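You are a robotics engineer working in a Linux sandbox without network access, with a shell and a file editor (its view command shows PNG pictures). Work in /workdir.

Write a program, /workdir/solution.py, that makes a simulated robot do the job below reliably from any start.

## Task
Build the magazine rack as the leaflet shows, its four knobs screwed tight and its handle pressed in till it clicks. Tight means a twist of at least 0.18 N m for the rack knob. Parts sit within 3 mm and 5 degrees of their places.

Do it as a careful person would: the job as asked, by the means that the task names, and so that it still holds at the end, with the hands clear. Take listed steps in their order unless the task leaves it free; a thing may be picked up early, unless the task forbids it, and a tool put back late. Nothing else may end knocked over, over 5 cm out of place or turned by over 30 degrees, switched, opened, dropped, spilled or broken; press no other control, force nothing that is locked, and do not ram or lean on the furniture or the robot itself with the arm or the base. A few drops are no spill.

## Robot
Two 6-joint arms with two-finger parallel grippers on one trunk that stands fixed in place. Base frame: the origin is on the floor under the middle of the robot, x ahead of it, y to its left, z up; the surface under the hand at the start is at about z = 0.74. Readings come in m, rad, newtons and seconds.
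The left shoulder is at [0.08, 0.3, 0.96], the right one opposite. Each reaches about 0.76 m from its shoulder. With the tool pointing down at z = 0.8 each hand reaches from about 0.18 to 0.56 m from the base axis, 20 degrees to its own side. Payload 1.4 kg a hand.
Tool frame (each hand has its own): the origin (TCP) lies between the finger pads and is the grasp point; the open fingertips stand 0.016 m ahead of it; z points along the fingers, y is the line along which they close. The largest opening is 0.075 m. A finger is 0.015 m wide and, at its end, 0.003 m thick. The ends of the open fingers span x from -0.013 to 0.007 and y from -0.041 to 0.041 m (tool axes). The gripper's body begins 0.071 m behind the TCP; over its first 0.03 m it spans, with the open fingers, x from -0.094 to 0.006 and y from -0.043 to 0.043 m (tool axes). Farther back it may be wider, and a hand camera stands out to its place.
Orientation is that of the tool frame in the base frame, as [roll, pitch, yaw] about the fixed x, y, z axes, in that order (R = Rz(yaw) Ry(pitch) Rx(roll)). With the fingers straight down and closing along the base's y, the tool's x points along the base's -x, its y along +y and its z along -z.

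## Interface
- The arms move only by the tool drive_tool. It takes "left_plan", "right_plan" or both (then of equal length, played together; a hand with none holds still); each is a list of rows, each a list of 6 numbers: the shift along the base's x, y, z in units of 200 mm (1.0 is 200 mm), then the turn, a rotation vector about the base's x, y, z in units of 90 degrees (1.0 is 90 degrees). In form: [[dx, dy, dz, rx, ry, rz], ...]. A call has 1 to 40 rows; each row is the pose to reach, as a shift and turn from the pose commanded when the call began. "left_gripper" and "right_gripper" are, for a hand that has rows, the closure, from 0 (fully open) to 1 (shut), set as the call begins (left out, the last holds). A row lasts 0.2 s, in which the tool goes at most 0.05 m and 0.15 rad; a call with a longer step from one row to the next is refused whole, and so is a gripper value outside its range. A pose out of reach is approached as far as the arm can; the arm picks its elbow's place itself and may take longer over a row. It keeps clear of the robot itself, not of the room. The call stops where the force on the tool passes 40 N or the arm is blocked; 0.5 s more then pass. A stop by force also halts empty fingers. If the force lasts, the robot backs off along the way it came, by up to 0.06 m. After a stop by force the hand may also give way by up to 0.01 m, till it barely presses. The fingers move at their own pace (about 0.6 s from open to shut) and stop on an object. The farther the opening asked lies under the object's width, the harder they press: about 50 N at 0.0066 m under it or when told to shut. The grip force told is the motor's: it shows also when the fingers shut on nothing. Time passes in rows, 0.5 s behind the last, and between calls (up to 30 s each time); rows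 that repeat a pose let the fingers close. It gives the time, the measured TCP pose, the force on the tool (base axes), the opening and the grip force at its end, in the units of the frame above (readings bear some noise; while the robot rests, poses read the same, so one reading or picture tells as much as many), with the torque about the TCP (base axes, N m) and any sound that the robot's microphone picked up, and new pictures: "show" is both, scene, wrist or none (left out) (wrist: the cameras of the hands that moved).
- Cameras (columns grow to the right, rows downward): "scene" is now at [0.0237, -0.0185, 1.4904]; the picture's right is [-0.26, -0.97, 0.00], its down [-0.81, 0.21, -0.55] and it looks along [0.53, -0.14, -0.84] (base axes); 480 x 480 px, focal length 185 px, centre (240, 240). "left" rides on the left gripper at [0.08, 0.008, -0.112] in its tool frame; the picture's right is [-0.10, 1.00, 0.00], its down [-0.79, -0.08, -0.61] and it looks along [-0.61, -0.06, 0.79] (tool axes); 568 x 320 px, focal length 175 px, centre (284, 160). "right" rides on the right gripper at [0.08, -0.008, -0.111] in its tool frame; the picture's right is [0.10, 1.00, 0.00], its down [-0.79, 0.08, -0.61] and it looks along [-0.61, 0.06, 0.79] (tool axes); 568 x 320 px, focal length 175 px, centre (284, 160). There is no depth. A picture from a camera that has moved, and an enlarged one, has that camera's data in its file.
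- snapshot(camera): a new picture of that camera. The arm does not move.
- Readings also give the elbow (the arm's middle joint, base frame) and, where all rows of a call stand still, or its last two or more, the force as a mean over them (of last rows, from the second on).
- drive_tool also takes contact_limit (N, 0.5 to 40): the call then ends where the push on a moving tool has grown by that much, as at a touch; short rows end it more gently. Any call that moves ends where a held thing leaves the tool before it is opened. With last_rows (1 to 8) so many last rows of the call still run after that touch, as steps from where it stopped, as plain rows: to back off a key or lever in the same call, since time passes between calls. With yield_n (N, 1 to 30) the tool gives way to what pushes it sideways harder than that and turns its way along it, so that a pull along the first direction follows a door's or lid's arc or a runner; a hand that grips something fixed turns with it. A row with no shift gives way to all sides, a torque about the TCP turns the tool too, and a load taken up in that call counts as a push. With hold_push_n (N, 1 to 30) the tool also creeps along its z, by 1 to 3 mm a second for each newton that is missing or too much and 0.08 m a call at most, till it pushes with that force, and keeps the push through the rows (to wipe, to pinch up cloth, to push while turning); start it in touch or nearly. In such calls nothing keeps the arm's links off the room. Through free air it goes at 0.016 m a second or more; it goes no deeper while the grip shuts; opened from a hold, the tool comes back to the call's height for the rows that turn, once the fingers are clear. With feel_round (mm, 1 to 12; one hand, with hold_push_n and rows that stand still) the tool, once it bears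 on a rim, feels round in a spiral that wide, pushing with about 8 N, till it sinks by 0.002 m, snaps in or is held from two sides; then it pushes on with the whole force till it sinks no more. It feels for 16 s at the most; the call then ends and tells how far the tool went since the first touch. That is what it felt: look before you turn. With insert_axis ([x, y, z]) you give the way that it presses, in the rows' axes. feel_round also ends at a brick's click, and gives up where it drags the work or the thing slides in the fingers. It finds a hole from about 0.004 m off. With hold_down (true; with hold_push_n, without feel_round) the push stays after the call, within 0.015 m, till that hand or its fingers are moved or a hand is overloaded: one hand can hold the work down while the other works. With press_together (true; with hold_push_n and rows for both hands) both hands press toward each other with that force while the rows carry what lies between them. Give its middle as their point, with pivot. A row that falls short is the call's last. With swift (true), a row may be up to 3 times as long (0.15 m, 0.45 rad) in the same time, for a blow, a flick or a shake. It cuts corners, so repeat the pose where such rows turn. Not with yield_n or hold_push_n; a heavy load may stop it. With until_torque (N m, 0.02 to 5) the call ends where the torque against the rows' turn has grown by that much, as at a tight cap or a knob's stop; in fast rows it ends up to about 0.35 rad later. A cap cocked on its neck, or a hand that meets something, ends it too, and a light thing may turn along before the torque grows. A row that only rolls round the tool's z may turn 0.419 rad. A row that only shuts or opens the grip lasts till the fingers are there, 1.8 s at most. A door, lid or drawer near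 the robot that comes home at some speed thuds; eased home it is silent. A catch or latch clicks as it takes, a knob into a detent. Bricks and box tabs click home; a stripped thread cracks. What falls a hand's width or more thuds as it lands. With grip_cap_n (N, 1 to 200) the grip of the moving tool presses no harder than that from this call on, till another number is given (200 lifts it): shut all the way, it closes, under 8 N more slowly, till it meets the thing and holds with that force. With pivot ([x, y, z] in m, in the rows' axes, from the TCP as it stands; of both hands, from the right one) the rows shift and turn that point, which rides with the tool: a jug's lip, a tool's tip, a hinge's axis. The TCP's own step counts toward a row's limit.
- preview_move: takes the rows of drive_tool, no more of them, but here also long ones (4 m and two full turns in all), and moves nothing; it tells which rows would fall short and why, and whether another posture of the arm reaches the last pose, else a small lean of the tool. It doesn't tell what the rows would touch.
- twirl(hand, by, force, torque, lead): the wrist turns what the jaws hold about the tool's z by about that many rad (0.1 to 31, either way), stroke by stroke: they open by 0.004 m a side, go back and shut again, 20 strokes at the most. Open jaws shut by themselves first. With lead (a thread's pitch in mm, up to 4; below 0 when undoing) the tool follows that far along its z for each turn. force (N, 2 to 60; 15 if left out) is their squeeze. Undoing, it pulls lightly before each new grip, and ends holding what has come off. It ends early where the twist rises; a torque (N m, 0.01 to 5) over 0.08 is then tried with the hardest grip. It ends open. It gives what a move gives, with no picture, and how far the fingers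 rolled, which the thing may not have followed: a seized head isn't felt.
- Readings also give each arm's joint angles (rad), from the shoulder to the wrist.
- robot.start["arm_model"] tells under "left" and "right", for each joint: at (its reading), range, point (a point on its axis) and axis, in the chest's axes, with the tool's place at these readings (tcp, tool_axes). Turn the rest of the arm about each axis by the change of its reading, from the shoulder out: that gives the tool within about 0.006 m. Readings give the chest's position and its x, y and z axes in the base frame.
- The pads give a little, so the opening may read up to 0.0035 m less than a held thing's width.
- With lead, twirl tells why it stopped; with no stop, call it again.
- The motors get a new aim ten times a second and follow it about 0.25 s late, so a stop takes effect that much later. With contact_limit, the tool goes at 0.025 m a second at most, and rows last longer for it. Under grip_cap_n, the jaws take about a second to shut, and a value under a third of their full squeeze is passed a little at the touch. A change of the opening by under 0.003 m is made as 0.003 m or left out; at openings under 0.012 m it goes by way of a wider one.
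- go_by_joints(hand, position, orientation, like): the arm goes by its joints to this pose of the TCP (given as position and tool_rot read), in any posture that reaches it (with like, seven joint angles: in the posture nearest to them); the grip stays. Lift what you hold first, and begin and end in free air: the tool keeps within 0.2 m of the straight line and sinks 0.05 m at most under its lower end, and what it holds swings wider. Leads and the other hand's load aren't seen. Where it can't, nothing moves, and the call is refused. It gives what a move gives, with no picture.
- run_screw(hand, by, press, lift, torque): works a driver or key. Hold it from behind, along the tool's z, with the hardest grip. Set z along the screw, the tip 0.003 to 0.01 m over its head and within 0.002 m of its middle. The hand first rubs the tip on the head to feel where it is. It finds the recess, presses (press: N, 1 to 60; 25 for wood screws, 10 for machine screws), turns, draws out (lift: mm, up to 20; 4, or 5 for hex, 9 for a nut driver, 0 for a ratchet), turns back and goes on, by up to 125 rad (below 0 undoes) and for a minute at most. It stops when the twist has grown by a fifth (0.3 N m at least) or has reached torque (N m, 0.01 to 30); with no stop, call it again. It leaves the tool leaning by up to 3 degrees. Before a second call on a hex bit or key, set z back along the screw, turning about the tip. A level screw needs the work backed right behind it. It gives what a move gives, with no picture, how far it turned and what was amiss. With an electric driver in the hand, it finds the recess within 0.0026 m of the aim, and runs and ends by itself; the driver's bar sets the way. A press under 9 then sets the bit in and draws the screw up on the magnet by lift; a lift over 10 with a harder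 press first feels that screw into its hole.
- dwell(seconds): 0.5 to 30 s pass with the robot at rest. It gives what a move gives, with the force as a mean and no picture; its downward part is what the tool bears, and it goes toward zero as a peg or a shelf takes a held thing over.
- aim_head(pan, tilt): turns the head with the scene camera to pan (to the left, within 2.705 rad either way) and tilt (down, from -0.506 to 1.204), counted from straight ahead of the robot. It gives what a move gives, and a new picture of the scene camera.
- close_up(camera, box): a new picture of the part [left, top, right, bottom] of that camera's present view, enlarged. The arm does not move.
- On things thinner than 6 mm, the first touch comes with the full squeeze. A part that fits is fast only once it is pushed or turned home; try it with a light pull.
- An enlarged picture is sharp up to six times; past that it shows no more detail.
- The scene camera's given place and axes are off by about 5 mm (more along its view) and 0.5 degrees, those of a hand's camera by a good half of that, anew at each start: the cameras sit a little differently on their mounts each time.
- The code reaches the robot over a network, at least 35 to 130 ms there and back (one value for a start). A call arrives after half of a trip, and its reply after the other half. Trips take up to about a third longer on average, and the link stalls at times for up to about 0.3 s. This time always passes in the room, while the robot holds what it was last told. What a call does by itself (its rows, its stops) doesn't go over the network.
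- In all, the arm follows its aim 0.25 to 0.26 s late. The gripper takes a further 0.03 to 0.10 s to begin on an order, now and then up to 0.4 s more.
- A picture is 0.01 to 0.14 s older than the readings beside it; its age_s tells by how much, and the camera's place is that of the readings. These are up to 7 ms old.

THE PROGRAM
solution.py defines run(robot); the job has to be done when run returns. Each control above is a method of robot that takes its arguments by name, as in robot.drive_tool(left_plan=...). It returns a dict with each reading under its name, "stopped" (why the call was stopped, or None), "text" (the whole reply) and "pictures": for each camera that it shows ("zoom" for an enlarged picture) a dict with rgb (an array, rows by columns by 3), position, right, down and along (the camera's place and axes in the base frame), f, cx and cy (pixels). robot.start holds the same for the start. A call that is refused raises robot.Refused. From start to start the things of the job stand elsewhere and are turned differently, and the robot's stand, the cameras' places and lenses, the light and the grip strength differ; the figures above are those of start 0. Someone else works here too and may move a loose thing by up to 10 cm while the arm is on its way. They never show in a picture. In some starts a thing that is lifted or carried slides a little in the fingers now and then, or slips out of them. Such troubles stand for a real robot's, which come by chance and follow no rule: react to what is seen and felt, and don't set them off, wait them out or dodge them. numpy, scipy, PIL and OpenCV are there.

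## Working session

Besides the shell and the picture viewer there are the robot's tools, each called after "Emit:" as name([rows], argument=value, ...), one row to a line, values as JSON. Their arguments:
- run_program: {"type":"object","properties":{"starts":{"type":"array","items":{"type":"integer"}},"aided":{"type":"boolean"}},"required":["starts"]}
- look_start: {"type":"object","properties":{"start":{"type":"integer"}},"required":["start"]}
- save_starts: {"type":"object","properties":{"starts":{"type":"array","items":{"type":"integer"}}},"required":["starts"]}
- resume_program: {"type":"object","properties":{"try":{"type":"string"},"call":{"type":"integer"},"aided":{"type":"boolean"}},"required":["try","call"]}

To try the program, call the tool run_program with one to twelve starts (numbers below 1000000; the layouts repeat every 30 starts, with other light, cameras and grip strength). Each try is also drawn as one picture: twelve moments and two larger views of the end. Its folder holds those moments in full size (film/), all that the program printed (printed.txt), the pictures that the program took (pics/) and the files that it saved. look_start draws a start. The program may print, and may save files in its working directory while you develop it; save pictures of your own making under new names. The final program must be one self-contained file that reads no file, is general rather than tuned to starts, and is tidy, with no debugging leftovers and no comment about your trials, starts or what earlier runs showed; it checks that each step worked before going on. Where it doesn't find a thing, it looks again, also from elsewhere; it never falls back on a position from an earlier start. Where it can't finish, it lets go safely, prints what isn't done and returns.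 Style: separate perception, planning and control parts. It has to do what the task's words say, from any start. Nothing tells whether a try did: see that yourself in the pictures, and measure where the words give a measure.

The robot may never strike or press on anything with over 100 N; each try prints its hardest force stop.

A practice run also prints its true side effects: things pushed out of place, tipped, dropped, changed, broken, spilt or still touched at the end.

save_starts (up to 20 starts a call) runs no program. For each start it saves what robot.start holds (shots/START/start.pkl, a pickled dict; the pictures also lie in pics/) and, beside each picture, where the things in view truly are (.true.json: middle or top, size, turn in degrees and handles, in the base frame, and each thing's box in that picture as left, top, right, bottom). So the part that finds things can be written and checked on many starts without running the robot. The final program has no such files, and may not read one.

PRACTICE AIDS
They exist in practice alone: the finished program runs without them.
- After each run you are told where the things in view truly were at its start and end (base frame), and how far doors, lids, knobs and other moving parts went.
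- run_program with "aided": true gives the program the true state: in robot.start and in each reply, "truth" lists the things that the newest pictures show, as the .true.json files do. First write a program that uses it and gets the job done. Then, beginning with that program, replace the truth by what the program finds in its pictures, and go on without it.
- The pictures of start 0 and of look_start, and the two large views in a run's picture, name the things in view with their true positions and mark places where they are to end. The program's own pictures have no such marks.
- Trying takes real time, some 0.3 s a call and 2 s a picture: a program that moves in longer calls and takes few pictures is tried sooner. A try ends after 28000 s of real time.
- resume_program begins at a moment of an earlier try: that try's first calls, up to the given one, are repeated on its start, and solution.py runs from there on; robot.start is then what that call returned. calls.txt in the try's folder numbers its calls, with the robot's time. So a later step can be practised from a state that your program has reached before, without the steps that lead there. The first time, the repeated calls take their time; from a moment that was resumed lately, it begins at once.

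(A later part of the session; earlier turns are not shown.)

```bash
cd /workdir && cat src/p4_plan.py
```

```text
# =============================================================================
# PLANNING
# =============================================================================

JOINT_MARGIN = 0.09
FINGER_SOLIDS = finger_shape(1).solids
FINGER_CORNERS = np.vstack([solid.corners for solid in FINGER_SOLIDS])
HAND_CORNERS = np.array([corner for low, high in HAND_BLOCKS for corner in itertools.product(*zip(low, high))])


def gap_between(beads, others):
    low, high = beads[:, :3].min(0), beads[:, :3].max(0)
    others = others[box_distance(others[:, :3], low, high) < 0.1]
    return (cdist(beads[:, :3], others[:, :3]) - beads[:, 3:] - others[:, 3]).min(initial=0.05)


def fingertip_level(pose, opening):
    finger = FINGER_CORNERS + (0, opening / 2, 0)
    return apply(pose, [finger, finger * (1, -1, 1)])[..., 2].min()


def hand_gap(pose, opening, beads):
    """The least distance from a hand to the beads, up to 0.05 m."""
    local = apply(inverse(pose), beads[:, :3])
    near = box_distance(local, np.array([-0.1, -0.065, -0.2]), np.array([0.11, 0.065, 0.02])) < 0.05 + beads[:, 3]
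    local, radii = local[near], beads[near, 3]
    gaps = box_distance(local[:, None], HAND_BLOCKS[:, 0], HAND_BLOCKS[:, 1]).min(1)
    folded = np.c_[local[:, 0], abs(local[:, 1]) - opening / 2, local[:, 2], np.ones(len(local))]
    under = fingertip_level(pose, opening) - beads[near, 2]
    for solid in FINGER_SOLIDS:
        gaps = np.minimum(gaps, np.maximum((folded @ solid.planes.T).max(1), under))
    return (gaps - radii).min(initial=0.05)


def arm_gap(hand, pose, opening, beads, load=None):
    """The least distance from an arm, its hand and its load (beads in the tool frame) to the beads."""
    _, fore, link, _ = hand.kinematics.links(hand.kinematics.joints(pose))
    limbs = np.vstack([apply(fore, np.outer(np.linspace(0, Kinematics.FORE, 9), UP)),
                       apply(link, [(x, 0, z) for x in (0, -0.05) for z in (0.035, Kinematics.LINK)])])
    gap = min(hand_gap(pose, opening, beads), gap_between(np.c_[limbs, np.full(len(limbs), 0.04)], beads),
              apply(pose, HAND_CORNERS)[:, 2].min() - TABLE_Z)
    if load is not None:
        gap = min(gap, gap_between(np.c_[apply(pose, load[:, :3]), load[:, 3]], beads))
    return gap


def line(start, end, pitch=0.015):
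    """Poses along the straight way from one pose to another, without the first."""
    twist = difference(start, end)
    count = int(max(norm(twist[:3]), 0.2 * norm(twist[3:])) / pitch) + 1
    return [displaced(start, twist * (k + 1) / count) for k in range(count)]


def holding(hand, pose, height=0.0):
    """The tool pose that has a hand's load at some height over a pose."""
    return raised(pose, height) @ inverse(hand.load.local)


def in_reach(hand, *poses):
    return all(hand.margin(pose) > JOINT_MARGIN for pose in poses)


def leaned_into_reach(hand, pose):
    """The pose, leaning away from the shoulder no more than is needed to reach it, or None."""
    heading = hand.kinematics.heading_to(pose[:3, 3])
    for lean in np.arange(0, 66, 5) * DEG:
        leaning = displaced(pose, np.r_[0, 0, 0, lean * np.sin(heading), -lean * np.cos(heading), 0])
        if in_reach(hand, leaning):
            return leaning
    return None


def above(hand, pose, height):
    """A pose to come down from, or to rise to."""
    over = leaned_into_reach(hand, raised(pose, height))
    return raised(pose, height) if over is None else over


def plan_route(world, hand, goal):
    """Poses that lead a hand to the goal round or over the things, with its load by choice well over the table."""
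    kinematics, start, beads = hand.kinematics, hand.tool.pose, world.obstacles(hand)
    load = None if hand.load is None else hand.load.beads(hand.load.local)
    ends = np.array([kinematics.joints(start), kinematics.joints(goal)])
    lows = np.vstack([(0, 0, FINGERTIP)] + ([] if load is None else [load[:, :3]]))

    def gap(pose):
        return min(arm_gap(hand, pose, hand.opening, beads, load), apply(pose, lows)[:, 2].min() - TABLE_Z)

    stops = []
    for end in (start, goal):
        inward = unit((kinematics.foot - end[:3, 3]) * (1, 1, 0))
        stops += [shift(*(inward * back + UP * up)) @ end for back in (0, 0.06, 0.14)
                  for up in (0, 0.03, 0.07, 0.12, 0.17, 0.23, 0.3) if back + up > 0 and end[2, 3] + up < 1.22]
    stops = [leaned_into_reach(hand, stop) for stop in stops]
    nodes = np.vstack([ends] + [kinematics.joints(stop) for stop in stops if stop is not None and gap(stop) > 0])
    weights = np.array([0.45, 0.45, 0.35, 0.25, 0.2, 0.15])
    end_gaps, end_places = np.array([gap(start), gap(goal)]), np.array([start[:3, 3], goal[:3, 3]])

    def leg(a, b):
        count = int(norm((nodes[b] - nodes[a]) * weights) / 0.015) + 1
        return [kinematics.links(joints)[3] for joints in np.linspace(nodes[a], nodes[b], count + 1)[1:]]

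    def toll(poses):
        """The price of passing close to things; near the ends the hand may be as close as it is there."""
        total = 0.0
        for pose in poses:
            away = norm((end_places - pose[:3, 3]) * (1, 1, 0.2))
            room = gap(pose)
            if room < min(10 * MM, (end_gaps - 3 * MM + 0.1 * away).min()):
                return np.inf
            total += 2 * max(0.03 - room, 0) + (0 if load is None else 0.3 * max(0.08 - world.inset(pose[:3, 3]), 0))
        return total

    costs = cdist(nodes * weights, nodes * weights) + 0.02
    checked = np.zeros(costs.shape, bool)
    while True:
        distances, before = dijkstra(costs, indices=0, return_predecessors=True)
        if np.isinf(distances[1]):
            raise Trouble(f"the {hand.side} hand has no clear way")
        chain = [1]
        while chain[0] != 0:
            chain.insert(0, before[chain[0]])
        pairs = list(zip(chain, chain[1:]))
        if all(checked[pair] for pair in pairs):
            return [pose for pair in pairs for pose in leg(*pair)][:-1] + [goal]
        for a, b in pairs:
            if not checked[a, b]:
                costs[a, b] = costs[b, a] = costs[a, b] + toll(leg(a, b))
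                checked[a, b] = checked[b, a] = True


def rest_pose(hand):
    """Drawn back and turned aside, out of the scene camera's view of the table."""
    heading = hand.outward * 55 * DEG
    return tool_pose(hand.kinematics.foot + (0.25 * np.cos(heading), 0.25 * np.sin(heading), 0.08), heading, 20 * DEG)


def merit(hand, pose, opening, beads, rise, caution=1.0):
    """How good a pose is to come down to from some height: minus infinity if it is out of reach or blocked."""
    margin = min(hand.margin(pose), hand.margin(raised(pose, rise))) if pose[2, 2] < 0.2 else 0
    if margin < caution * JOINT_MARGIN:
        return -np.inf
    gap = min(arm_gap(hand, raised(pose, height), opening, beads) for height in (0, rise / 2, rise))
    if gap < caution * 3 * MM:
        return -np.inf
    joints = hand.kinematics.joints(pose)
    return min(gap, 18 * MM) / (6 * MM) + min(margin, 0.22) / 0.1 - 0.3 * abs(joints[5]) - 0.3 * abs(joints[4])


def best_of(options, complaint):
    """The first choice among those options that can be carried out at all."""
    options = [option for option in options if option[0] > -np.inf]
    if not options:
        raise NoPlan(complaint)
    return first_choice(options)


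def plan_lookout(hand, target, aside, beads):
    """A pose above all things from which a hand's camera sees a place from the side and, by choice, from beyond."""
    options = []
    for beyond, skew, roll in itertools.product(np.arange(0.12, -0.2, -0.06), (0, 20, 35), range(-30, 61, 15)):
        eye = np.array([target[0] + beyond, target[1] + hand.outward * aside, TABLE_Z + 0.33])
        sight = unit(target - eye)
        pointing = tool_pose(eye, np.arctan2(sight[1], sight[0]), np.arccos(-sight[2]))
        past_fingers = turn(x=-hand.outward * skew * DEG) @ turn(y=(14 + skew / 2) * DEG)
        pose = pointing @ turn(z=hand.outward * roll * DEG) @ past_fingers @ shift(*-hand.camera.local[:3, 3])
        options.append((merit(hand, pose, hand.opening, beads, 0) + 20 * beyond - abs(roll) / 60, pose))
    return best_of(options, f"the {hand.side} hand has no place to look from")[0]


# ---- The base

def base_gap(world, pose, beads):
    """The room round the base at a pose, on the table and beside the beads."""
    beside = (distance_beside(beads[:, :3], pose, BASE_SIZE) - beads[:, 3]).min()
    return min(beside, 4 * (4 * MM + world.inset(footprint(pose, BASE_SIZE)).min()))


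def plan_base_way(world):
    """Poses that slide the base to where both hands can work over it from straight above."""
    beads = world.obstacles(but=world.things(world.base) + world.knobs)
    beads = beads[beads[:, 2] < TABLE_Z + 0.05]
    feet = [hand.kinematics.foot[:2] for hand in world.hands.values()]
    places = [(x, y, yaw * DEG) for x in np.arange(0.33, 0.5, 0.006) for y in np.arange(-0.12, 0.121, 0.008)
              for yaw in range(78, 103, 4)]

    def cost(x, y, yaw):
        pose = on_table(x, y, yaw)
        gap = base_gap(world, pose, beads)
        stretch = cdist(apply(pose, [(*post, 0) for post in POSTS])[:, :2], feet).min(1).max()
        flaws = ((x - 0.33) / 0.05, y / 0.05, (yaw - np.pi / 2) / (8 * DEG),
                 max(stretch - 0.43, 0) / 0.02, max(0.035 - gap, 0) / 0.012)
        return np.square(flaws).sum() + 1000 * max(0.01 - gap, 0)

    goal = np.array(min(places, key=lambda place: cost(*place)))
    start = np.r_[world.base.place[:2], yaw_of(world.base.pose)]
    goal[2] = start[2] + wrap(goal[2] - start[2], np.pi)

    def way(via):
        stops = [on_table(*place) for place in (start, via, goal)]
        return line(stops[0], stops[1], 0.012) + line(stops[1], stops[2], 0.012)

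    def way_cost(poses):
        return 0.1 * len(poses) + sum((max(0.02 - base_gap(world, pose, beads), 0) / 0.01) ** 2 for pose in poses)

    vias = [(x, (start[1] + goal[1]) / 2 + aside, yaw) for x in np.linspace(start[0], goal[0], 5)
            for aside in np.arange(-0.06, 0.061, 0.015) for yaw in np.linspace(start[2], goal[2], 5)]
    return min(map(way, vias), key=way_cost)


POST_GRIP_HEIGHT, POST_OPENING, POST_RISE = 0.118, 0.040, 0.07


def post_holds(world, hand, post, way):
    """A hand's holds on a post: for each its merit, how many poses of the way it can go, and its pose on the base."""
    base, options = world.base, [(-np.inf, 0, None)]
    place = apply(base.pose, (*post, POST_GRIP_HEIGHT))
    around, own = world.obstacles(but=world.things(base)), np.vstack([body.beads() for body in world.things(base)])
    beads = np.vstack([around, own[norm(own[:, :2] - place[:2]) > 0.012]])
    for tilt, aside in itertools.product(range(15, 60, 10), range(-75, 76, 15)):
        pose = tool_pose(place, hand.kinematics.heading_to(place) + aside * DEG, tilt * DEG)
        worth, hold = merit(hand, pose, POST_OPENING, beads, 0.02), inverse(base.pose) @ pose
        if worth > -np.inf:
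            free = (in_reach(hand, step @ hold) and hand_gap(step @ hold, POST_OPENING, around) > 8 * MM for step in way)
            options.append((worth - tilt / 40, len(list(itertools.takewhile(bool, free))), hold))
    return options


def plan_drag(world, way):
    """A hold for each hand on a post, one at either end of the base, and how many poses of the way they can go."""
    hands, plans = (world.hands["left"], world.hands["right"]), []
    options = {(hand, post): post_holds(world, hand, post, way) for hand in hands for post in POSTS}
    for left, right in itertools.product(POSTS, POSTS):
        both = [options[key] for key in zip(hands, (left, right))]
        count = min(max(far for _, far, _ in holds) for holds in both)
        first, last = (apply(pose, (*left, 0)) - apply(pose, (*right, 0)) for pose in (world.base.pose, way[-1]))
        if left[0] != right[0] and count and first[1] > -0.03 and last[1] > 0:
            chosen = [first_choice((worth, worth, hold) for worth, far, hold in holds if far >= count) for holds in both]
            worths, holds = zip(*chosen)
            plans.append((10 * count + sum(worths), dict(zip(hands, holds)), count))
    return best_of(plans, "the posts of the base are out of reach")


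# ---- Taking and placing the parts

def knob_hold(tilt):
    """The fingers' lowest corner stays just over the knob's foot, and close to its axis."""
    height = 4 * MM + FINGERTIP * np.cos(tilt) + FINGER_EDGE * np.sin(tilt)
    return tool_pose((-0.009 * np.sin(tilt), 0, height), 0, tilt)


@dataclass
class Handling:
    """How a kind of part is gripped and fitted."""

    width: float  # between the pads
    opening: float  # of the fingers as they come and go
    rise: float  # frees it from its holder or seat
    likes: list  # the motions that leave it the same
    holds: list  # tool poses in its frame, each after its cost
    pegs: list  # its points that have to meet their holes or studs
    depth: float  # how high over its seat they meet them
    play: float  # how far aside they may be and still go in
    pushes: tuple  # the heights over its seat that it is pushed toward, one after the other
    home: float  # under this height over its seat it has gone in

    def opening_with(self, caution):
        return self.width + caution * (self.opening - self.width)


TILTS = np.arange(0, 56, 5) * DEG
STEEP_TILTS = np.array([55, 62, 70, 80, 90]) * DEG  # for parts that have fallen over
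END_FOR_END = shift(z=SPINDLE_LENGTH) @ turn(x=np.pi)
HANDLING = {
    SPINDLE: Handling(
        width=SPINDLE_WIDTH, opening=0.028, rise=0.05, likes=spins(24) + [END_FOR_END @ spin for spin in spins(24)],
        holds=[(4 * abs(tilt - 10 * DEG) + 80 * abs(height - 0.112), tool_pose(UP * height, 0, tilt))
               for tilt in (*TILTS[2:10], *STEEP_TILTS, *-STEEP_TILTS) for height in (0.112, 0.128, 0.088)],
        pegs=[(0, 0, 0)], depth=BASE_SIZE[2] - HOLE_FLOOR, play=2.2 * MM,
        pushes=(-3 * MM, -7 * MM), home=3 * MM),
    RAIL: Handling(
        width=RAIL_SIZE[1], opening=0.04, rise=0.05, likes=spins(2),
        holds=[(3 * tilt + 60 * abs(x), tool_pose((x, 0, 0.019), 0, tilt))
               for tilt in TILTS for x in np.arange(-0.09, 0.1, 0.03)],
        pegs=[(x, 0, 0) for x in (-POST_X, POST_X)], depth=STUD_TOP - POST_TOP, play=1.3 * MM,
        pushes=(23.5 * MM, -4 * MM, -9 * MM), home=2 * MM),
    KNOB: Handling(
        width=KNOB_SIZE[0] + MM, opening=0.042, rise=0.04, likes=spins(24),
        holds=[(4 * tilt, knob_hold(tilt)) for tilt in TILTS],
        pegs=[(0, 0, 0)], depth=STUD_TOP - RAIL_TOP, play=1.3 * MM,
        pushes=(1.5 * MM,), home=7.3 * MM),
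    HANDLE: Handling(
        width=GRIP_WIDTH, opening=0.045, rise=0.06, likes=spins(2),
        holds=[(3 * tilt + 60 * abs(x) + 8 * abs(roll), shift(x, 0, GRIP_HEIGHT) @ turn(x=roll) @ turn(y=np.pi - tilt))
               for tilt in TILTS for x in (0, -0.035) for roll in np.arange(-90, 91, 15) * DEG],
        pegs=[(x, 0, 0) for x in (-LEG_X, LEG_X)], depth=BASE_SIZE[2] - HOLE_FLOOR, play=2.2 * MM,
        pushes=(8 * MM, -3 * MM, -7 * MM), home=4 * MM),
}
BEST_MERIT = 5.2
LEAST_CAUTION = 0.4
FIRST_STROKE = 8  # of a knob's like turns


def grips(hand, part):
    """Whether the opening of shut fingers is that of a part; their pads give a little."""
    edgewise = part.shape is RAIL and abs(part.pose[:3, 2] @ hand.tool.pose[:3, 1]) > 0.7
    return abs(hand.opening + MM - (RAIL_SIZE[2] if edgewise else HANDLING[part.shape].width)) < 3 * MM


def peg_offsets(part, pose):
    pegs = HANDLING[part.shape].pegs
    return apply(part.pose, pegs) - apply(pose, pegs)


def best_take(hand, shape, pose, hold, beads, caution=1.0):
    """The merit and the tool pose to take a part with a hold, the fingertips staying over what it rests on."""
    handling = HANDLING[shape]
    opening = handling.opening_with(caution)
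    levels = apply(pose, shape.corners)[:, 2]
    floor = levels.min() + min(3.1 * MM, 0.16 * np.ptp(levels))
    options = [(-np.inf, None)]
    for take in (pose @ like @ hold for like in handling.likes):
        if take[2, 2] < -0.4 and abs(take[2, 1]) < 0.45:
            take = raised(take, max(floor - fingertip_level(take, opening), 0))
            options.append((merit(hand, take, opening, beads, handling.rise, caution), take))
    return max(options, key=lambda option: option[0])


def best_leave(hand, shape, grip, seats, beads, stroke, caution=1.0):
    """The merit and the pose for a held part at one of the seats, the first ones by choice, with room for a stroke."""
    handling, options = HANDLING[shape], [(-np.inf, None)]
    rise = handling.depth + 0.015 if stroke else handling.rise
    for rank, seat in enumerate(seats):
        poses = [seat @ like for like in handling.likes]
        merits = [merit(hand, pose @ grip, handling.opening, beads, rise, caution) for pose in poses]
        merits = np.min([np.roll(merits, k) for k in range(stroke + 1)], 0)
        options.append((merits.max() - 0.3 * rank, poses[merits.argmax()]))
    return max(options, key=lambda option: option[0])


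def plan_fetch(world, parts, seats, stroke=0, caution=1.0):
    """The hand, the part, the tool pose and the opening to take it with, such that it can go on to one of the seats."""
    options = [(-np.inf,)]
    for part, hand in itertools.product(parts if seats else [], world.hands.values()):
        beads, handling = world.obstacles(but=[part]), HANDLING[part.shape]
        for cost, hold in sorted(handling.holds, key=lambda option: option[0]):
            cost += 8 * norm(part.place - seats[0][:3, 3])
            if 2 * BEST_MERIT - cost < max(option[0] for option in options):
                break
            worth, take = best_take(hand, part.shape, part.pose, hold, beads, caution)
            if worth > -np.inf:
                worth += best_leave(hand, part.shape, inverse(part.pose) @ take, seats, beads, stroke, caution)[0]
                options.append((worth - cost, hand, part, take, handling.opening_with(caution)))
    if caution > LEAST_CAUTION and max(option[0] for option in options) == -np.inf:
        return plan_fetch(world, parts, seats, stroke, LEAST_CAUTION)
    return best_of(options, f"no {parts[0].name} can be brought to its place" if parts else "a part is missing")


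def plan_leave(world, hand, seats, stroke=0):
    """The pose in which a hand can best put its load on one of the seats."""
    load, beads = hand.load, world.obstacles(but=[hand.load])
    option = best_leave(hand, load.shape, inverse(load.local), seats, beads, stroke, LEAST_CAUTION / 2)
    return best_of([option], f"the {load.name} cannot be brought to its place")[0]


# ---- Parts that have fallen over

def toppled(part):
    return lean_of(part.pose) > 45 * DEG


def roomy_places(world, part, beads):
    """Some places for the middle of a part on the table that are near it, in easy reach and have room round them."""
    feet = [hand.kinematics.foot[:2] for hand in world.hands.values()]
    tall = beads[beads[:, 2] > TABLE_Z + 0.05, :2]

    def flaw(place):
        moved = part.beads(shift(*place - part.middle) @ part.pose)
        room = min(gap_between(moved, beads), world.inset(moved[:, :3]).min() - 0.03)
        room += 0.2 * min(norm(tall - place[:2]).min(), 0.16)
        return 0.05 * norm(place - part.middle) + 0.2 * abs(cdist([place[:2]], feet).min() - 0.3) - room

    steps = np.arange(-0.3, 0.31, 0.05)
    places = [np.r_[part.middle[:2] + step, TABLE_Z + Mark.LEVEL] for step in itertools.product(steps, steps)]
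    return sorted(places, key=flaw)[:8]


def plan_righting(world, part):
    """The hand, and its poses to take a knob or a rail and to put it down so far turned that it drops on its next face.

    Where there is no room for that, the part is only laid down elsewhere, with its top toward the arm.
    """
    handling, beads, middle = HANDLING[part.shape], world.obstacles(but=[part]), part.middle
    if lean_of(part.pose) < 135 * DEG:
        axes = [unit(np.cross(part.pose[:3, 2], UP))]
    else:
        axes = [(part.pose @ spin)[:3, 0] for spin in spins(8 if part.shape is KNOB else 2)]
    headings = (-np.pi / 2, np.pi / 2) if part.shape is KNOB else (0, np.pi)
    landings = [shift(*place) @ spin for place in roomy_places(world, part, beads)
                for spin in spins(8 if part.shape is KNOB else 1)]
    opening, options = handling.opening_with(0.7), []
    for hand, heading, tilt in itertools.product(world.hands.values(), headings, np.arange(-40, 51, 10) * DEG):
        takes = [tool_pose(middle, np.arctan2(y, x) + heading, tilt) @ shift(z=5 * MM - FINGERTIP) for x, y, _ in axes]
        merits = [merit(hand, take, opening, beads, handling.rise, LEAST_CAUTION) for take in takes]
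        worth, take, axis = max(zip(merits, takes, axes), key=lambda option: option[0])
        for landing, angle in itertools.product(landings if worth > -np.inf else [], np.array([0, 62, 75, 90]) * DEG):
            motion = landing @ turn(*axis * angle) @ shift(*-middle)
            put = raised(motion, TABLE_Z - apply(motion @ part.pose, part.shape.corners)[:, 2].min()) @ take
            later = min(merit(hand, put @ shift(z=-back), handling.opening, beads, handling.rise)
                        for back in (0, 0.025))
            later += 3 * (motion @ part.pose)[:3, 2] @ unit(hand.kinematics.foot - landing[:3, 3])
            options.append((worth + later + 10 * angle - 5 * norm(landing[:3, 3] - middle), hand, take, opening, put))
    return best_of(options, f"a {part.name} that has fallen over cannot be turned up")


# ---- The knobs

def finished_beads(world, pose, but=()):
    """The obstacles as they will be once the rack stands at a pose."""
    rack = [(BASE, np.eye(4))] + [(shape, seat) for shape in (RAIL, KNOB) for seat in SEATS[shape]]
    return np.vstack([world.obstacles(but=[world.base, *world.spindles, *world.rails, *but])]
                     + [Body("part", shape, pose @ seat).beads() for shape, seat in rack])


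def handy(world, pose, beads):
    """Whether some hand could take a knob that stands at a pose from nearly straight above."""
    return any(best_take(hand, KNOB, pose, hold, beads)[0] > 2
               for hand in world.hands.values() for _, hold in HANDLING[KNOB].holds[:4:3])


def distance_from_way(places, way):
    return np.min([distance_beside(places, pose, BASE_SIZE) for pose in way], 0)


def in_the_way(world, knob, way):
    now = distance_from_way(knob.place, [world.base.pose])
    return distance_from_way(knob.place, way) < min(0.026, now - MM)


def free_spots(world, knob, way):
    """Poses on the table, beside the base's way, where a knob can wait for its turn; the best first."""
    now, later = world.obstacles(but=[knob]), finished_beads(world, way[-1], [knob])
    spots = np.array([(x, y, TABLE_Z) for x in np.arange(0.25, 0.6, 0.015) for y in np.arange(-0.6, 0.6, 0.015)])
    low = now[now[:, 2] < TABLE_Z + 0.05]
    beside = (cdist(spots[:, :2], low[:, :2]) - low[:, 3]).min(1)
    room = np.min([beside, distance_from_way(spots, way), world.inset(spots)], 0)
    options = []
    for hand in world.hands.values():
        foot = hand.kinematics.foot
        crowd = sum(other.place[1] * foot[1] > 0 and not in_the_way(world, other, way)
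                    for other in world.waiting(KNOB) if other is not knob)
        appeal = 60 * np.minimum(room, 0.055) - norm(spots - knob.place) - 3 * abs(norm((spots - foot)[:, :2]) - 0.33)
        appeal[(room < 0.032) | (spots[:, 1] * foot[1] < 0)] = -np.inf
        for _ in range(6):
            k = appeal.argmax()
            if appeal[k] > -np.inf and handy(world, shift(*spots[k]), later):
                options.append((appeal[k] - 2 * (crowd >= 2), shift(*spots[k])))
            appeal[norm(spots - spots[k]) < 0.035] = -np.inf
    return [spot for _, spot in sorted(options, key=lambda option: -option[0])]


def plan_strokes(world, knob):
    """The hand to turn a knob on its stud, and its poses in the knob's frame along one clockwise stroke."""
    handling, options = HANDLING[KNOB], []
    beads = world.obstacles(but=[knob, world.base, *world.spindles, *world.rails])
    for hand, (cost, hold) in itertools.product(world.hands.values(), handling.holds[:8]):
        ahead = hand.kinematics.heading_to(knob.place) - yaw_of(knob.pose)
        poses = [shift(z=2 * MM) @ turn(z=ahead + angle) @ hold for angle in np.linspace(88, -88, 11) * DEG]
        merits = [merit(hand, knob.pose @ pose, handling.opening, beads, 0.01) for pose in poses]
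        for free, stroke in itertools.groupby(zip(merits, poses), key=lambda option: option[0] > -np.inf):
            merits, stroke = zip(*stroke)
            if free and len(stroke) > 3:
                options.append((len(stroke) + 0.5 * min(merits) - cost, hand, stroke))
    return best_of(options, "a knob cannot be turned")


def sweep_of(stroke):
    return -wrap(yaw_of(stroke[-1] @ inverse(stroke[0])))


# ---- The handle

ASTRIDE = 0.013


def plan_press(world):
    """The hand to press the handle down, and its pose with the fingertips astride the grip."""
    beads, options = world.obstacles(but=[world.handle]), []
    top = UP * (GRIP_HEIGHT + np.sqrt(GRIP_WIDTH ** 2 - ASTRIDE ** 2) / 2)
    for hand, like, tilt in itertools.product(world.hands.values(), spins(2), np.arange(-15, 46, 5) * DEG):
        back = FINGERTIP + FINGER_EDGE * abs(np.tan(tilt))
        pose = world.handle.pose @ like @ tool_pose(top, 0, tilt) @ shift(z=-back)
        lever = norm((apply(pose, Kinematics.WRIST) - apply(world.handle.pose, top))[:2])
        options.append((merit(hand, pose, ASTRIDE, beads, 0.03) - 30 * lever, hand, pose))
    return best_of(options, "the top of the handle is out of reach")
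```

```bash
cd /workdir && cat src/p5_control.py src/p6_job.py
```

```text
# =============================================================================
# CONTROL
# =============================================================================

FAST, CALM, SLOW, CREEP = 0.036, 0.024, 0.012, 0.004  # metres a row


def span(twists):
    """The length of a move, a turn counting as the way of a point 0.28 m from its axis."""
    return np.maximum(norm(twists[..., :3]), 0.28 * norm(twists[..., 3:]))


class Arms:
    """Sends true tool poses to the motors and keeps the hands' models at their readings."""

    ROW_UNITS = np.r_[[0.2] * 3, [np.pi / 2] * 3]
    MAX_ROWS = 24
    LOST, DRIFT = 6.0, 0.3  # variances of an aim, in those of a reading

    def __init__(self, robot, world, calibrations):
        self.robot, self.world, self.calibrations = robot, world, calibrations
        self.reply = None
        self.clicked = False
        self.note(robot.start)
        self.aims = {hand: self.reading(hand) for hand in world.hands.values()}
        self.doubts = dict.fromkeys(self.aims, self.LOST)

    def note(self, reply):
        """Takes over the readings of a reply."""
        self.reply = reply
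        self.clicked |= bool(re.search("heard.*(click|snap)", reply["text"]))
        for side, hand in self.world.hands.items():
            reading = self.reading(hand)
            hand.set(self.calibrations[side].true_pose(reading), reply[side + "_width"])
            hand.misreading = hand.kinematics.joints(reading) - hand.kinematics.joints(hand.tool.pose)

    def _follow_aim(self, hand, twist, pressing):
        """Keeps track of the pose that the motors aim at, which the rows count from and the readings scatter about."""
        aim = displaced(self.aims[hand], twist)
        error = difference(aim, self.reading(hand))
        if self.reply["stopped"] or span(error) > (0.04 if pressing else 6 * MM):
            gain, self.doubts[hand] = 1.0, self.LOST
        else:
            gain = 0.0 if pressing else self.doubts[hand] / (self.doubts[hand] + 1)
            self.doubts[hand] = (1 - gain) * self.doubts[hand] + self.DRIFT
        self.aims[hand] = displaced(aim, gain * error)

    def reading(self, hand):
        pose = shift(*self.reply[hand.side + "_position"])
        pose[:3, :3] = Rotation.from_euler("xyz", self.reply[hand.side + "_tool_rot"]).as_matrix()
        return pose

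    def squeezes(self, hand):
        return self.reply[hand.side + "_gripper_force"] > 5

    def push_felt(self, hand):
        return self.reply[hand.side + "_wrist_force"][2]

    def twist_felt(self, hand):
        """The torque against a clockwise turn about the vertical."""
        return self.reply[hand.side + "_wrist_torque"][2]

    def play(self, twists, openings=None, pressing=False, **options):
        """One call of the motors, with a list of twists for each hand; tells why it stopped early, if it did."""
        for hand, rows in twists.items():
            options[hand.side + "_plan"] = (np.array(rows) / self.ROW_UNITS).tolist()
        for hand, opening in (openings or {}).items():
            options[hand.side + "_gripper"] = float(np.clip(1 - opening / MAX_OPENING, 0, 1))
        self.note(self.robot.drive_tool(**options))
        for hand, rows in twists.items():
            self._follow_aim(hand, rows[-1], pressing)
        for hand in twists:
            self._check_load(hand)
        return self.reply["stopped"]

    def _check_load(self, hand):
        load = hand.load
        if load is not None and hand.opening < HANDLING[load.shape].width / 2:
            hand.load = None
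            self.world.lose(load)
            raise Trouble(f"the {load.name} slipped out of the fingers")

    def drive(self, paths, pace, rests=0, openings=None, **options):
        """Moves hands together through lists of poses of equal length; tells why it stopped early, if it did."""
        tracks = {hand: [self.aims[hand]] + [self.calibrations[hand.side].reading_for(pose) for pose in poses]
                  for hand, poses in paths.items()}
        legs = {hand: np.array([difference(a, b) for a, b in zip(track, track[1:])]) for hand, track in tracks.items()}
        lengths = np.max([span(leg) for leg in legs.values()], 0)
        marks = np.r_[0, np.cumsum(lengths + 1e-9)]
        ticks = np.interp(np.linspace(0, marks[-1], int(marks[-1] / pace) + 2), marks, np.arange(len(marks)))
        ticks = np.r_[ticks, [ticks[-1]] * rests] * (1 - 1e-9)
        rows = {hand: [displaced(tracks[hand][int(t)], legs[hand][int(t)] * (t % 1)) for t in ticks] for hand in paths}
        for first in range(0, len(ticks) - 1, self.MAX_ROWS):
            stopped = self.play({hand: [difference(poses[first], pose) for pose in poses[first + 1:][:self.MAX_ROWS]]
                                 for hand, poses in rows.items()}, openings, **options)
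            if stopped:
                return stopped
        return None

    def move(self, hand, *poses, pace=SLOW, rests=0, opening=None, **options):
        """A move that nothing should stop."""
        stopped = self.drive({hand: poses}, pace, rests, None if opening is None else {hand: opening}, **options)
        if stopped:
            raise Trouble(f"the {hand.side} hand was stopped: {stopped}")

    def travel(self, hand, goal, opening=None):
        """Goes to a pose by a way that is clear of all known things."""
        self.move(hand, *plan_route(self.world, hand, goal), pace=FAST if hand.load is None else CALM, rests=2)
        if opening is not None:
            self.open(hand, opening)

    def settle(self, hand, goal, within=1 * MM, tries=2):
        """Repeats small moves till the tool is read to be at the goal."""
        for _ in range(tries):
            error = difference(hand.tool.pose, goal)
            if max(norm(error[:3]), 0.1 * norm(error[3:])) < within:
                break
            self.move(hand, goal, rests=1)

    def line_up(self, hand, pose, height):
        """Holds a load over a pose, correcting till its pegs are read to be well within their play."""
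        for _ in range(4):
            self.move(hand, holding(hand, pose, height), rests=1)
            if norm(peg_offsets(hand.load, pose)[:, :2]).max() < 0.65 * HANDLING[hand.load.shape].play:
                break

    def feel(self, hand, goal, push):
        """Creeps toward a pose; tells whether something was met on the way."""
        return self.drive({hand: [goal]}, CREEP, pressing=True, contact_limit=push) is not None

    def swing(self, hand, poses, opening, **options):
        """A quick stroke through the poses, one row each, while the fingers go to an opening; tells why it stopped."""
        rows = [difference(self.aims[hand], self.calibrations[hand.side].reading_for(pose)) for pose in poses]
        return self.play({hand: rows[:1] + rows}, {hand: opening}, swift=True, **options)

    def ease(self, hand):
        """Stops pressing on whatever the hand bears on."""
        self.drive({hand: [hand.tool.pose]}, SLOW, pressing=True)

    def open(self, hand, opening):
        if abs(hand.opening - opening) > 3 * MM:
            self.play({hand: np.zeros((1, 6))}, {hand: opening}, grip_cap_n=200)

    def shut(self, hand, force=200):
        self.play({hand: np.zeros((3, 6))}, {hand: 0.0}, grip_cap_n=force)


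# =============================================================================
# JOB
# =============================================================================

# Where to aim, in units of a part's play, as one try after another fails to go in.
AIMS = [(0, 0)] * 3 + [(1, 0), (-1, 0), (0, 1), (0, -1)]


class Builder:
    ATTEMPTS, MOST_STEPS = 6, 80
    # Twists as read. The least has the 0.18 N m asked for, the wrist's friction and the reading's scatter in it.
    TWIST_LEAST, TWIST_WANTED = 0.33, 0.43
    PUSH_FIRM, PUSH_MOST = 24, 33

    def __init__(self, robot):
        self.world = World({side: Hand(side, (0.06, y, 0.96)) for side, y in (("left", 0.3), ("right", -0.3))})
        self.hands = list(self.world.hands.values())
        self.eyes = Eyes(robot, self.world)
        self.arms = Arms(robot, self.world, self.eyes.calibrations)
        self.preparations = [("clear the view", self.wake), ("find the parts", self.get_bearings),
                             ("place the base", self.bring_base)]
        self.setbacks = (Trouble, robot.Refused, np.linalg.LinAlgError)
        self.fastened = []
        self.checked = False

    def open_steps(self):
        """The steps that are still to do, in the leaflet's order."""
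        world = self.world
        steps = self.preparations + [("set a spindle", self.set_spindle)] * len(world.free_seats(SPINDLE))
        steps += [("set a rail", self.set_rail, seat) for seat in world.free_seats(RAIL)]
        for name, step, shape in (("screw a knob tight", self.screw_knob, KNOB),
                                  ("press in the handle", self.set_handle, HANDLE)):
            steps += [(name, step, seat) for seat in SEATS[shape] if world.seated(shape, seat) not in self.fastened]
        return steps + [("check the rack", self.inspect)] * (not self.checked)

    def next_step(self):
        """The first open step, unless the hands are free and a part has to be found or turned up before it."""
        world, steps = self.world, []
        if len(self.preparations) <= 1 and all(hand.load is None for hand in self.hands):
            steps += [(f"find a {body.name}", self.search, body) for body in world.wanted()]
            steps += [(f"turn a {part.name} up", self.turn_up, part)
                      for part in world.waiting(RAIL) + world.waiting(KNOB) if toppled(part)]
        return (steps + self.open_steps())[0]

    def build(self):
        """Works through the steps, trying each again after a fresh look if it fails."""
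        name, failures = "begin", 0
        for _ in range(self.MOST_STEPS):
            if not self.open_steps() or failures >= self.ATTEMPTS:
                break
            try:
                if failures:
                    self.recover()
                name, step, *arguments = self.next_step()
                step(*arguments)
            except self.setbacks as trouble:
                print(f"Trouble while trying to {name}: {trouble}.")
                failures += 2 if isinstance(trouble, NoPlan) else 1
            else:
                self.preparations, failures = [rest for rest in self.preparations if rest[0] != name], 0
                STEP(self, name)
        if self.open_steps():
            self.give_up()

    # ---- Getting ready, and getting out of trouble

    def wake(self):
        """Lifts the hands out from among the things and draws them aside."""
        arms, (left, right) = self.arms, self.hands
        self.eyes.open({hand.side: arms.reading(hand) for hand in self.hands})
        arms.open(right, 0.03)
        paths = {right: [shift(0, 0.02, 0.04) @ right.tool.pose, shift(-0.02, 0.04, 0.09) @ right.tool.pose],
                 left: [raised(left.tool.pose, 0.04), shift(-0.02, 0, 0.09) @ left.tool.pose]}
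        arms.drive(paths, SLOW)
        drawn_in = {hand: hand.kinematics.foot * (1, 0.9, 1) + (0.19, 0, 0.08) for hand in self.hands}
        arms.drive({hand: [tool_pose(place, 0, 15 * DEG), rest_pose(hand)] for hand, place in drawn_in.items()}, FAST)

    def get_bearings(self):
        """Finds the things, and learns from them where the cameras and the hands truly are."""
        world = self.world
        for _ in range(2):
            self.eyes.survey(world.kit)
            self.eyes.level_scene_camera()
            if not world.missing:
                break
        for hand in self.hands:
            heading = hand.kinematics.heading_to(world.things()[0].place)
            place = hand.kinematics.foot + (0.29 * np.cos(heading), 0.29 * np.sin(heading), 0.05)
            self.arms.travel(hand, tool_pose(place, heading, 10 * DEG), MAX_OPENING)
            self.eyes.measure_mount(hand)
            self.eyes.look(hand)
            self.park(hand)

    def park(self, *hands):
        for hand in hands:
            if norm(hand.tool.place - rest_pose(hand)[:3, 3]) > 0.03:
                self.arms.travel(hand, rest_pose(hand))

    def make_way(self, hand, *poses):
        """Parks a hand unless it is well to its own side of where the other one is to work."""
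        if min(hand.outward * (hand.tool.place[1] - pose[1, 3]) for pose in poses) < 0.2:
            self.park(hand)

    def post(self, hand, lookout):
        if span(difference(hand.tool.pose, lookout)) > 0.03:
            self.arms.travel(hand, lookout)
            self.eyes.look(hand)

    def witness(self, hand, pose):
        """Has a hand look at a pose on the base from the side."""
        middle = self.world.base.place + 0.1 * UP
        aside = max(0.42, hand.outward * (pose[1, 3] - middle[1]) + 0.33)
        self.post(hand, plan_lookout(hand, middle, aside, self.world.obstacles()))

    def withdraw(self, hand):
        """Lets go of what is not a load, and rises if it is among the things."""
        if hand.load is None and hand_gap(hand.tool.pose, hand.opening, self.world.obstacles(hand)) > 0.03:
            return
        if hand.load is None and self.arms.squeezes(hand):
            self.arms.open(hand, hand.opening + 0.014)
        self.arms.move(hand, above(hand, hand.tool.pose, np.clip(1.02 - hand.tool.place[2], 0, 0.05)))

    def recover(self):
        for hand in self.hands:
            self.withdraw(hand)
        self.park(*[hand for hand in self.hands if hand.load is None])
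        self.eyes.survey(self.world.holders)

    def search(self, body):
        """Has all cameras look for a thing: where the head sees the like of it, where it was last, and all over."""
        eyes, cameras = self.eyes, [self.eyes.scene] + [hand.camera for hand in self.hands]
        self.park(*self.hands)
        likely = [site[:2, 3] for site in eyes.spot(body, eyes.scene)[:1]]
        for place in (*likely, body.place[:2], (0.5, 0), (0.5, -0.3), (0.5, 0.3)):
            self.park(*self.hands)
            for hand in self.hands:
                with suppress(NoPlan):
                    self.post(hand, plan_lookout(hand, np.r_[place, TABLE_Z], 0.25, self.world.obstacles(hand)))
            if any(eyes.examine(body, site) for camera in cameras for site in eyes.spot(body, camera)):
                CHECK(self, [body])
                self.park(*self.hands)
                return
        raise NoPlan(f"the {body.name} is nowhere to be seen")

    def turn_up(self, part):
        """Gives a part that has fallen over a quarter turn; how it lies then has to be seen anew."""
        arms = self.arms
        hand, take, opening, put = plan_righting(self.world, part)
        spot = put @ inverse(take) @ part.pose
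        self.park(self.world.partner(hand))
        self.take(hand, part, take, opening)
        self.touch_down(hand, spot)
        arms.move(hand, raised(hand.tool.pose, 8 * MM * abs(put[2, 1])))
        self.release(hand, part.pose)
< truncated lines 302-311 >
...    self.eyes.look(hand)
        self.arms.line_up(hand, source.pose, rise)
        self.arms.feel(hand, holding(hand, source.pose, -2 * MM), 15)
        self.release(hand, source.pose, source.parent)
        self.arms.move(hand, above(hand, hand.tool.pose, rise))

    def give_up(self):
        """Empties the hands, draws them clear and tells what is left to do."""
        for action, hand in itertools.product((self.withdraw, self.put_back, self.park), self.hands):
            try:
                if hand.load is not None or action != self.put_back:
                    action(hand)
            except self.setbacks as trouble:
                print(f"Trouble while letting go: {trouble}.")
        for name, count in Counter(name for name, *_ in self.open_steps()).items():
            print(f"Not done: {name}" + f" ({count} times)" * (count > 1))

    # ---- Taking and placing

    def reach_round(self, hand, body, pose, opening, rise):
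        """Brings the open fingers down round a part."""
        arms, grip = self.arms, inverse(body.pose) @ pose
        arms.open(hand, opening)
        arms.travel(hand, above(hand, pose, rise))
        self.eyes.watch(hand, body)
        arms.settle(hand, above(hand, body.pose @ grip, rise), 2.5 * MM)
        arms.move(hand, raised(body.pose @ grip, 5 * MM), rests=1)
        self.eyes.watch(hand, body)
        arms.settle(hand, body.pose @ grip, 1.5 * MM)

    def take(self, hand, part, pose, opening):
        """Grips a part and lifts it."""
        rise, grip = HANDLING[part.shape].rise, inverse(part.pose) @ pose
        self.reach_round(hand, part, pose, opening, rise)
        self.arms.shut(hand)
        if not grips(hand, part):
            self.arms.open(hand, opening)
            self.arms.move(hand, above(hand, hand.tool.pose, rise))
            if part.parent is None:
                self.world.lose(part)
            raise Trouble(f"the fingers missed the {part.name}")
        beside = to_twist(inverse(hand.tool.pose) @ part.pose @ grip) * (1, 0, 1, 0, 1, 0)
        hand.load, hand.source = part, Body("source", pose=part.local, parent=part.parent)
        part.put(hand.tool.pose @ from_twist(beside) @ inverse(grip), hand.tool)
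        self.arms.move(hand, raised(hand.tool.pose, rise))

    def fetch(self, parts, seats, stroke=0):
        """Takes one of the parts that can go on to one of the seats, unless one is held already; returns the hand."""
        for hand in self.hands:
            if hand.load in parts:
                return hand
            if hand.load is not None:
                self.put_back(hand)
        hand, part, pose, opening = plan_fetch(self.world, parts, seats, stroke)
        self.make_way(self.world.partner(hand), part.pose, *seats)
        self.take(hand, part, pose, opening)
        return hand

    def touch_down(self, hand, spot):
        """Lowers the load till it stands at a spot, which tells how deep it lies in the fingers."""
        load = hand.load
        self.arms.travel(hand, holding(hand, spot, 0.02))
        self.eyes.look(hand)
        self.arms.feel(hand, holding(hand, spot, -7 * MM), 15)
        self.eyes.look(hand)
        LOG('   touch', TW(difference(spot, load.pose)))
        load.put(raised(load.pose, spot[2, 3] - load.place[2]), hand.tool)

    def release(self, hand, pose, parent=None):
        self.arms.ease(hand)
        load, hand.load = hand.load, None
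        load.put(pose, parent)
        self.arms.open(hand, HANDLING[load.shape].opening)
        return load

    def lower_in(self, hand, pose):
        """Lines the load up over its pose on the base and lowers it till it is seen to have gone in."""
        arms, base, load = self.arms, self.world.base, hand.load
        handling, seat = HANDLING[load.shape], inverse(base.pose) @ pose

        def offsets(aim):
            self.eyes.sight(hand, base.pose @ seat)
            LOG('   offsets', 1000 * peg_offsets(load, base.pose @ aim).ravel(), round(lean_of(load.pose) / DEG, 1)); CHECK(self, [load, base])
            return peg_offsets(load, base.pose @ aim)

        self.witness(self.world.partner(hand), pose)
        arms.travel(hand, holding(hand, pose, handling.depth + 0.014))
        self.eyes.sight(hand, pose, looseness=1.5)
        for aside in AIMS:
            aim = shift(*np.multiply(aside, handling.play)) @ seat
            for _ in range(3):
                arms.line_up(hand, base.pose @ aim, handling.depth + 4 * MM)
                if norm(offsets(aim)[:, :2]).max() < handling.play:
                    break
            for push in handling.pushes:
                arms.feel(hand, holding(hand, base.pose @ aim, push), 15)
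                height = offsets(seat)[:, 2].max()
                if height < handling.home:
                    return base.pose @ seat
                if height > handling.depth - 2.5 * MM:
                    break
                aim = seat
            arms.move(hand, raised(hand.tool.pose, handling.depth + 8 * MM - peg_offsets(load, pose)[:, 2].min()))
        raise Trouble(f"the {load.name} does not go in")

    def mount(self, parts, seats):
        """Fetches one of the parts and lowers it onto one of the base's seats; returns the hand and the pose."""
        hand = self.fetch(parts, [self.world.base.pose @ seat for seat in seats])
        return hand, self.lower_in(hand, plan_leave(self.world, hand, [self.world.base.pose @ seat for seat in seats]))

    def leave(self, hand, pose):
        """Lets go of a part on the base, rises clear of it and sees that it has stayed."""
        part = self.release(hand, pose, self.world.base)
        self.arms.move(hand, raised(hand.tool.pose, HANDLING[part.shape].rise))
        self.eyes.verify(hand, [part])
        CHECK(self, [part, self.world.base])

    # ---- Step 1: the base

    def bring_base(self):
        """Slides the base to where both hands reach it, and sets the knobs where they can be taken later."""
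        world = self.world
        for _ in range(3):
            way = plan_base_way(world)
            if span(difference(world.base.pose, way[-1])) < 0.02:
                break
            self.move_knobs([knob for knob in world.waiting(KNOB) if in_the_way(world, knob, way)], way)
            self.drag_base(way)
        if yaw_of(world.base.pose) < 0:
            world.base.put(world.base.pose @ turn(z=np.pi))
        awkward = [knob for knob in world.waiting(KNOB)
                   if not handy(world, knob.pose, finished_beads(world, world.base.pose, [knob]))]
        self.move_knobs(awkward, [world.base.pose])

    def move_knobs(self, knobs, way):
        for knob in knobs:
            with suppress(NoPlan):
                self.move_knob([knob], free_spots(self.world, knob, way))

    def move_knob(self, knobs, spots, parent=None):
        hand = self.fetch(knobs, spots)
        spot = plan_leave(self.world, hand, spots)
        self.touch_down(hand, spot)
        knob = self.release(hand, shift(*hand.load.place), parent)
        self.arms.move(hand, raised(hand.tool.pose, HANDLING[KNOB].rise))
        self.eyes.watch(hand, knob)

    def drag_base(self, way):
        """Takes a post in each hand and draws the base along the way, as far as they reach."""
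        arms, base = self.arms, self.world.base
        holds, count = plan_drag(self.world, way)
        self.park(*self.hands)
        for hand, hold in holds.items():
            self.reach_round(hand, base, base.pose @ hold, POST_OPENING, POST_RISE)
        for hand in holds:
            arms.shut(hand, 30)
        if any(abs(hand.opening - POST_WIDTH) > 3 * MM for hand in holds):
            raise Trouble("the fingers missed a post")
        poses = [raised(pose, 4 * MM) for pose in [base.pose] + way[:count]] + [way[count - 1]]
        arms.drive({hand: [pose @ hold for pose in poses] for hand, hold in holds.items()}, SLOW, rests=1)
        lags = [sum(norm(hand.tool.place - (pose @ hold)[:3, 3]) for hand, hold in holds.items()) for pose in way]
        base.put(way[np.argmin(lags)])
        for hand in holds:
            arms.open(hand, POST_OPENING)
        arms.drive({hand: [above(hand, hand.tool.pose, POST_RISE)] for hand in holds}, SLOW)
        self.park(*self.hands)
        if not self.eyes.locate(base):
            raise Trouble("the base did not come along")
        self.eyes.survey(self.world.holders)

    # ---- Steps 2 and 3: the spindles and the rails

    def set_spindle(self):
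        world = self.world
        spindles = sorted(world.waiting(SPINDLE), key=lambda spindle: norm(spindle.place - world.base.place))
        fallen = [spindle for spindle in spindles if spindle.parent is None]
        self.leave(*self.mount(spindles, world.free_seats(SPINDLE)[:None if fallen else 1]))

    def set_rail(self, seat):
        self.leave(*self.mount(self.world.waiting(RAIL), [seat]))

    # ---- Step 4: the knobs

    def screw_knob(self, seat):
        if self.world.seated(KNOB, seat) is None:
            self.start_knob(seat)
        knob = self.world.seated(KNOB, seat)
        hand, stroke = plan_strokes(self.world, knob)
        if norm(hand.tool.place - knob.place) > 0.03:
            self.withdraw(self.world.partner(hand))
            self.make_way(self.world.partner(hand), knob.pose)
            self.reach_round(hand, knob, knob.pose @ stroke[0], HANDLING[KNOB].opening, HANDLING[KNOB].rise)
        self.run_down(hand, knob, stroke)
        self.tighten(hand, knob, stroke)
        self.fastened.append(knob)
        self.arms.move(hand, above(hand, hand.tool.pose, HANDLING[KNOB].rise))

    def start_knob(self, seat):
        """Sets a knob on its stud and turns it, pressing, till the thread has taken it."""
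        world, base = self.world, self.world.base
        try:
            hand = self.fetch(world.waiting(KNOB), [base.pose @ seat], FIRST_STROKE)
        except NoPlan:
            on_rails = [base.pose @ shift(share * seat[0, 3], y, RAIL_TOP)
                        for share in (0.5, 0.25, 0) for y in (ROW_Y, -ROW_Y)]
            self.move_knob(world.waiting(KNOB), on_rails, base)
            hand = self.fetch(world.waiting(KNOB), [base.pose @ seat], FIRST_STROKE)
        pose = plan_leave(world, hand, [base.pose @ seat], FIRST_STROKE)
        self.touch_down(hand, shift(*base.pose[:3, 0] * -0.025 * np.sign(seat[0, 3])) @ pose)
        pose = self.lower_in(hand, pose)
        stroke = [holding(hand, pose @ inverse(like), 2 * MM) for like in HANDLING[KNOB].likes[:FIRST_STROKE + 1]]
        self.arms.move(hand, *stroke, pace=FAST, pressing=True)
        self.release(hand, raised(pose, 5.5 * MM), base)

    def swing_back(self, hand, knob, stroke):
        """Takes the open fingers back to the start of the stroke; returns how high the knob stands over the rail."""
        arms, base = self.arms, self.world.base
        poses = [knob.pose @ grip for grip in stroke]
        here = np.argmin([span(difference(hand.tool.pose, pose)) for pose in poses])
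        if span(difference(hand.tool.pose, poses[here])) > 0.02 or not grips(hand, knob):
            arms.open(hand, HANDLING[KNOB].opening)
            arms.move(hand, poses[here], pace=FAST)
        if arms.swing(hand, poses[here::-1], 0.038):
            raise Trouble("the fingers caught on something")
        fit = self.eyes.look(hand, {base: sliding(base, 2 * MM, 0.7 * DEG), knob: freedom((0, 0, 2 * MM))})
        if fit.share([knob]) < 0.3:
            raise Trouble("the knob is not on its stud")
        LOG('   height', round((knob.local[2, 3] - RAIL_TOP) * 1000, 1), 'centre', TW(difference(knob.pose @ stroke[0], hand.tool.pose))); CHECK(self, [knob])
        arms.settle(hand, knob.pose @ stroke[0], 3.5 * MM)
        return knob.local[2, 3] - RAIL_TOP

    def run_down(self, hand, knob, stroke):
        """Spins a knob down to the rail with a light grip, which slips once it is there."""
        height = self.swing_back(hand, knob, stroke)
        for _ in range(int(np.ceil(height / THREAD_PITCH * 2 * np.pi / sweep_of(stroke)))):
            self.arms.swing(hand, [knob.pose @ grip for grip in stroke], 0, pressing=True, grip_cap_n=12)
            height = self.swing_back(hand, knob, stroke)
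        if height > 4 * MM:
            raise Trouble("the knob does not run down")

    def tighten(self, hand, knob, stroke):
        for _ in range(100 // len(stroke)):
            self.arms.settle(hand, knob.pose @ stroke[0], 1.5 * MM)
            self.arms.shut(hand)
            twist = self.wrench(hand, knob, stroke)
            self.arms.open(hand, HANDLING[KNOB].opening)
            LOG('   peak', twist)
            if twist >= self.TWIST_LEAST:
                knob.local[2, 3] = RAIL_TOP
                return
            self.swing_back(hand, knob, stroke)
        raise Trouble("the knob does not come tight")

    def wrench(self, hand, knob, stroke):
        """One slow stroke with the full grip, in small steps once the knob resists; returns the twist felt at rest."""
        arms, twist = self.arms, 0.0
        poses = [knob.pose @ turn(z=-angle) @ stroke[0] for angle in np.arange(0, sweep_of(stroke), 2.5 * DEG)]
        if grips(hand, knob):
            arms.drive({hand: poses}, 1.5 * SLOW, rests=3, pressing=True, until_torque=0.15)
        here = np.argmin([span(difference(hand.tool.pose, pose)) for pose in poses])
        for pose in poses[here + 1:][:20]:
            if twist < self.TWIST_WANTED and grips(hand, knob):
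                arms.move(hand, pose, pace=FAST, rests=3, pressing=True)
                twist = max(twist, arms.twist_felt(hand))
        return twist

    # ---- Step 5: the handle

    def set_handle(self, seat):
        arms, handle = self.arms, self.world.handle
        if self.world.seated(HANDLE, seat) is None:
            self.fetch(self.world.waiting(HANDLE), [self.world.base.pose @ seat])
            arms.clicked = False
            self.leave(*self.mount([handle], [seat]))
        hand, pose = plan_press(self.world)
        self.make_way(self.world.partner(hand), pose)
        self.reach_round(hand, handle, raised(pose, 3 * MM), ASTRIDE, 0.03)
        pose = hand.tool.pose
        for depth in np.arange(8, 40, 3) * MM:
            stopped = arms.drive({hand: [raised(pose, -depth)]}, CREEP, rests=2, pressing=True)
            if stopped or arms.push_felt(hand) > (self.PUSH_FIRM if arms.clicked else self.PUSH_MOST):
                break
        arms.move(hand, raised(pose, 0.03))
        if not arms.clicked:
            raise Trouble("the handle does not click")
        self.fastened.append(handle)

    def inspect(self):
        """Looks the rack over from the head and from both ends, and draws the hands clear."""
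        base = self.world.base
        for hand in self.hands:
            self.witness(hand, base.pose)
        self.eyes.verify(self.hands[0], [part for part in self.world.things(base) if part is not base])
        self.park(*self.hands)
        self.checked = True


def run(robot):
    Builder(robot).build()
```

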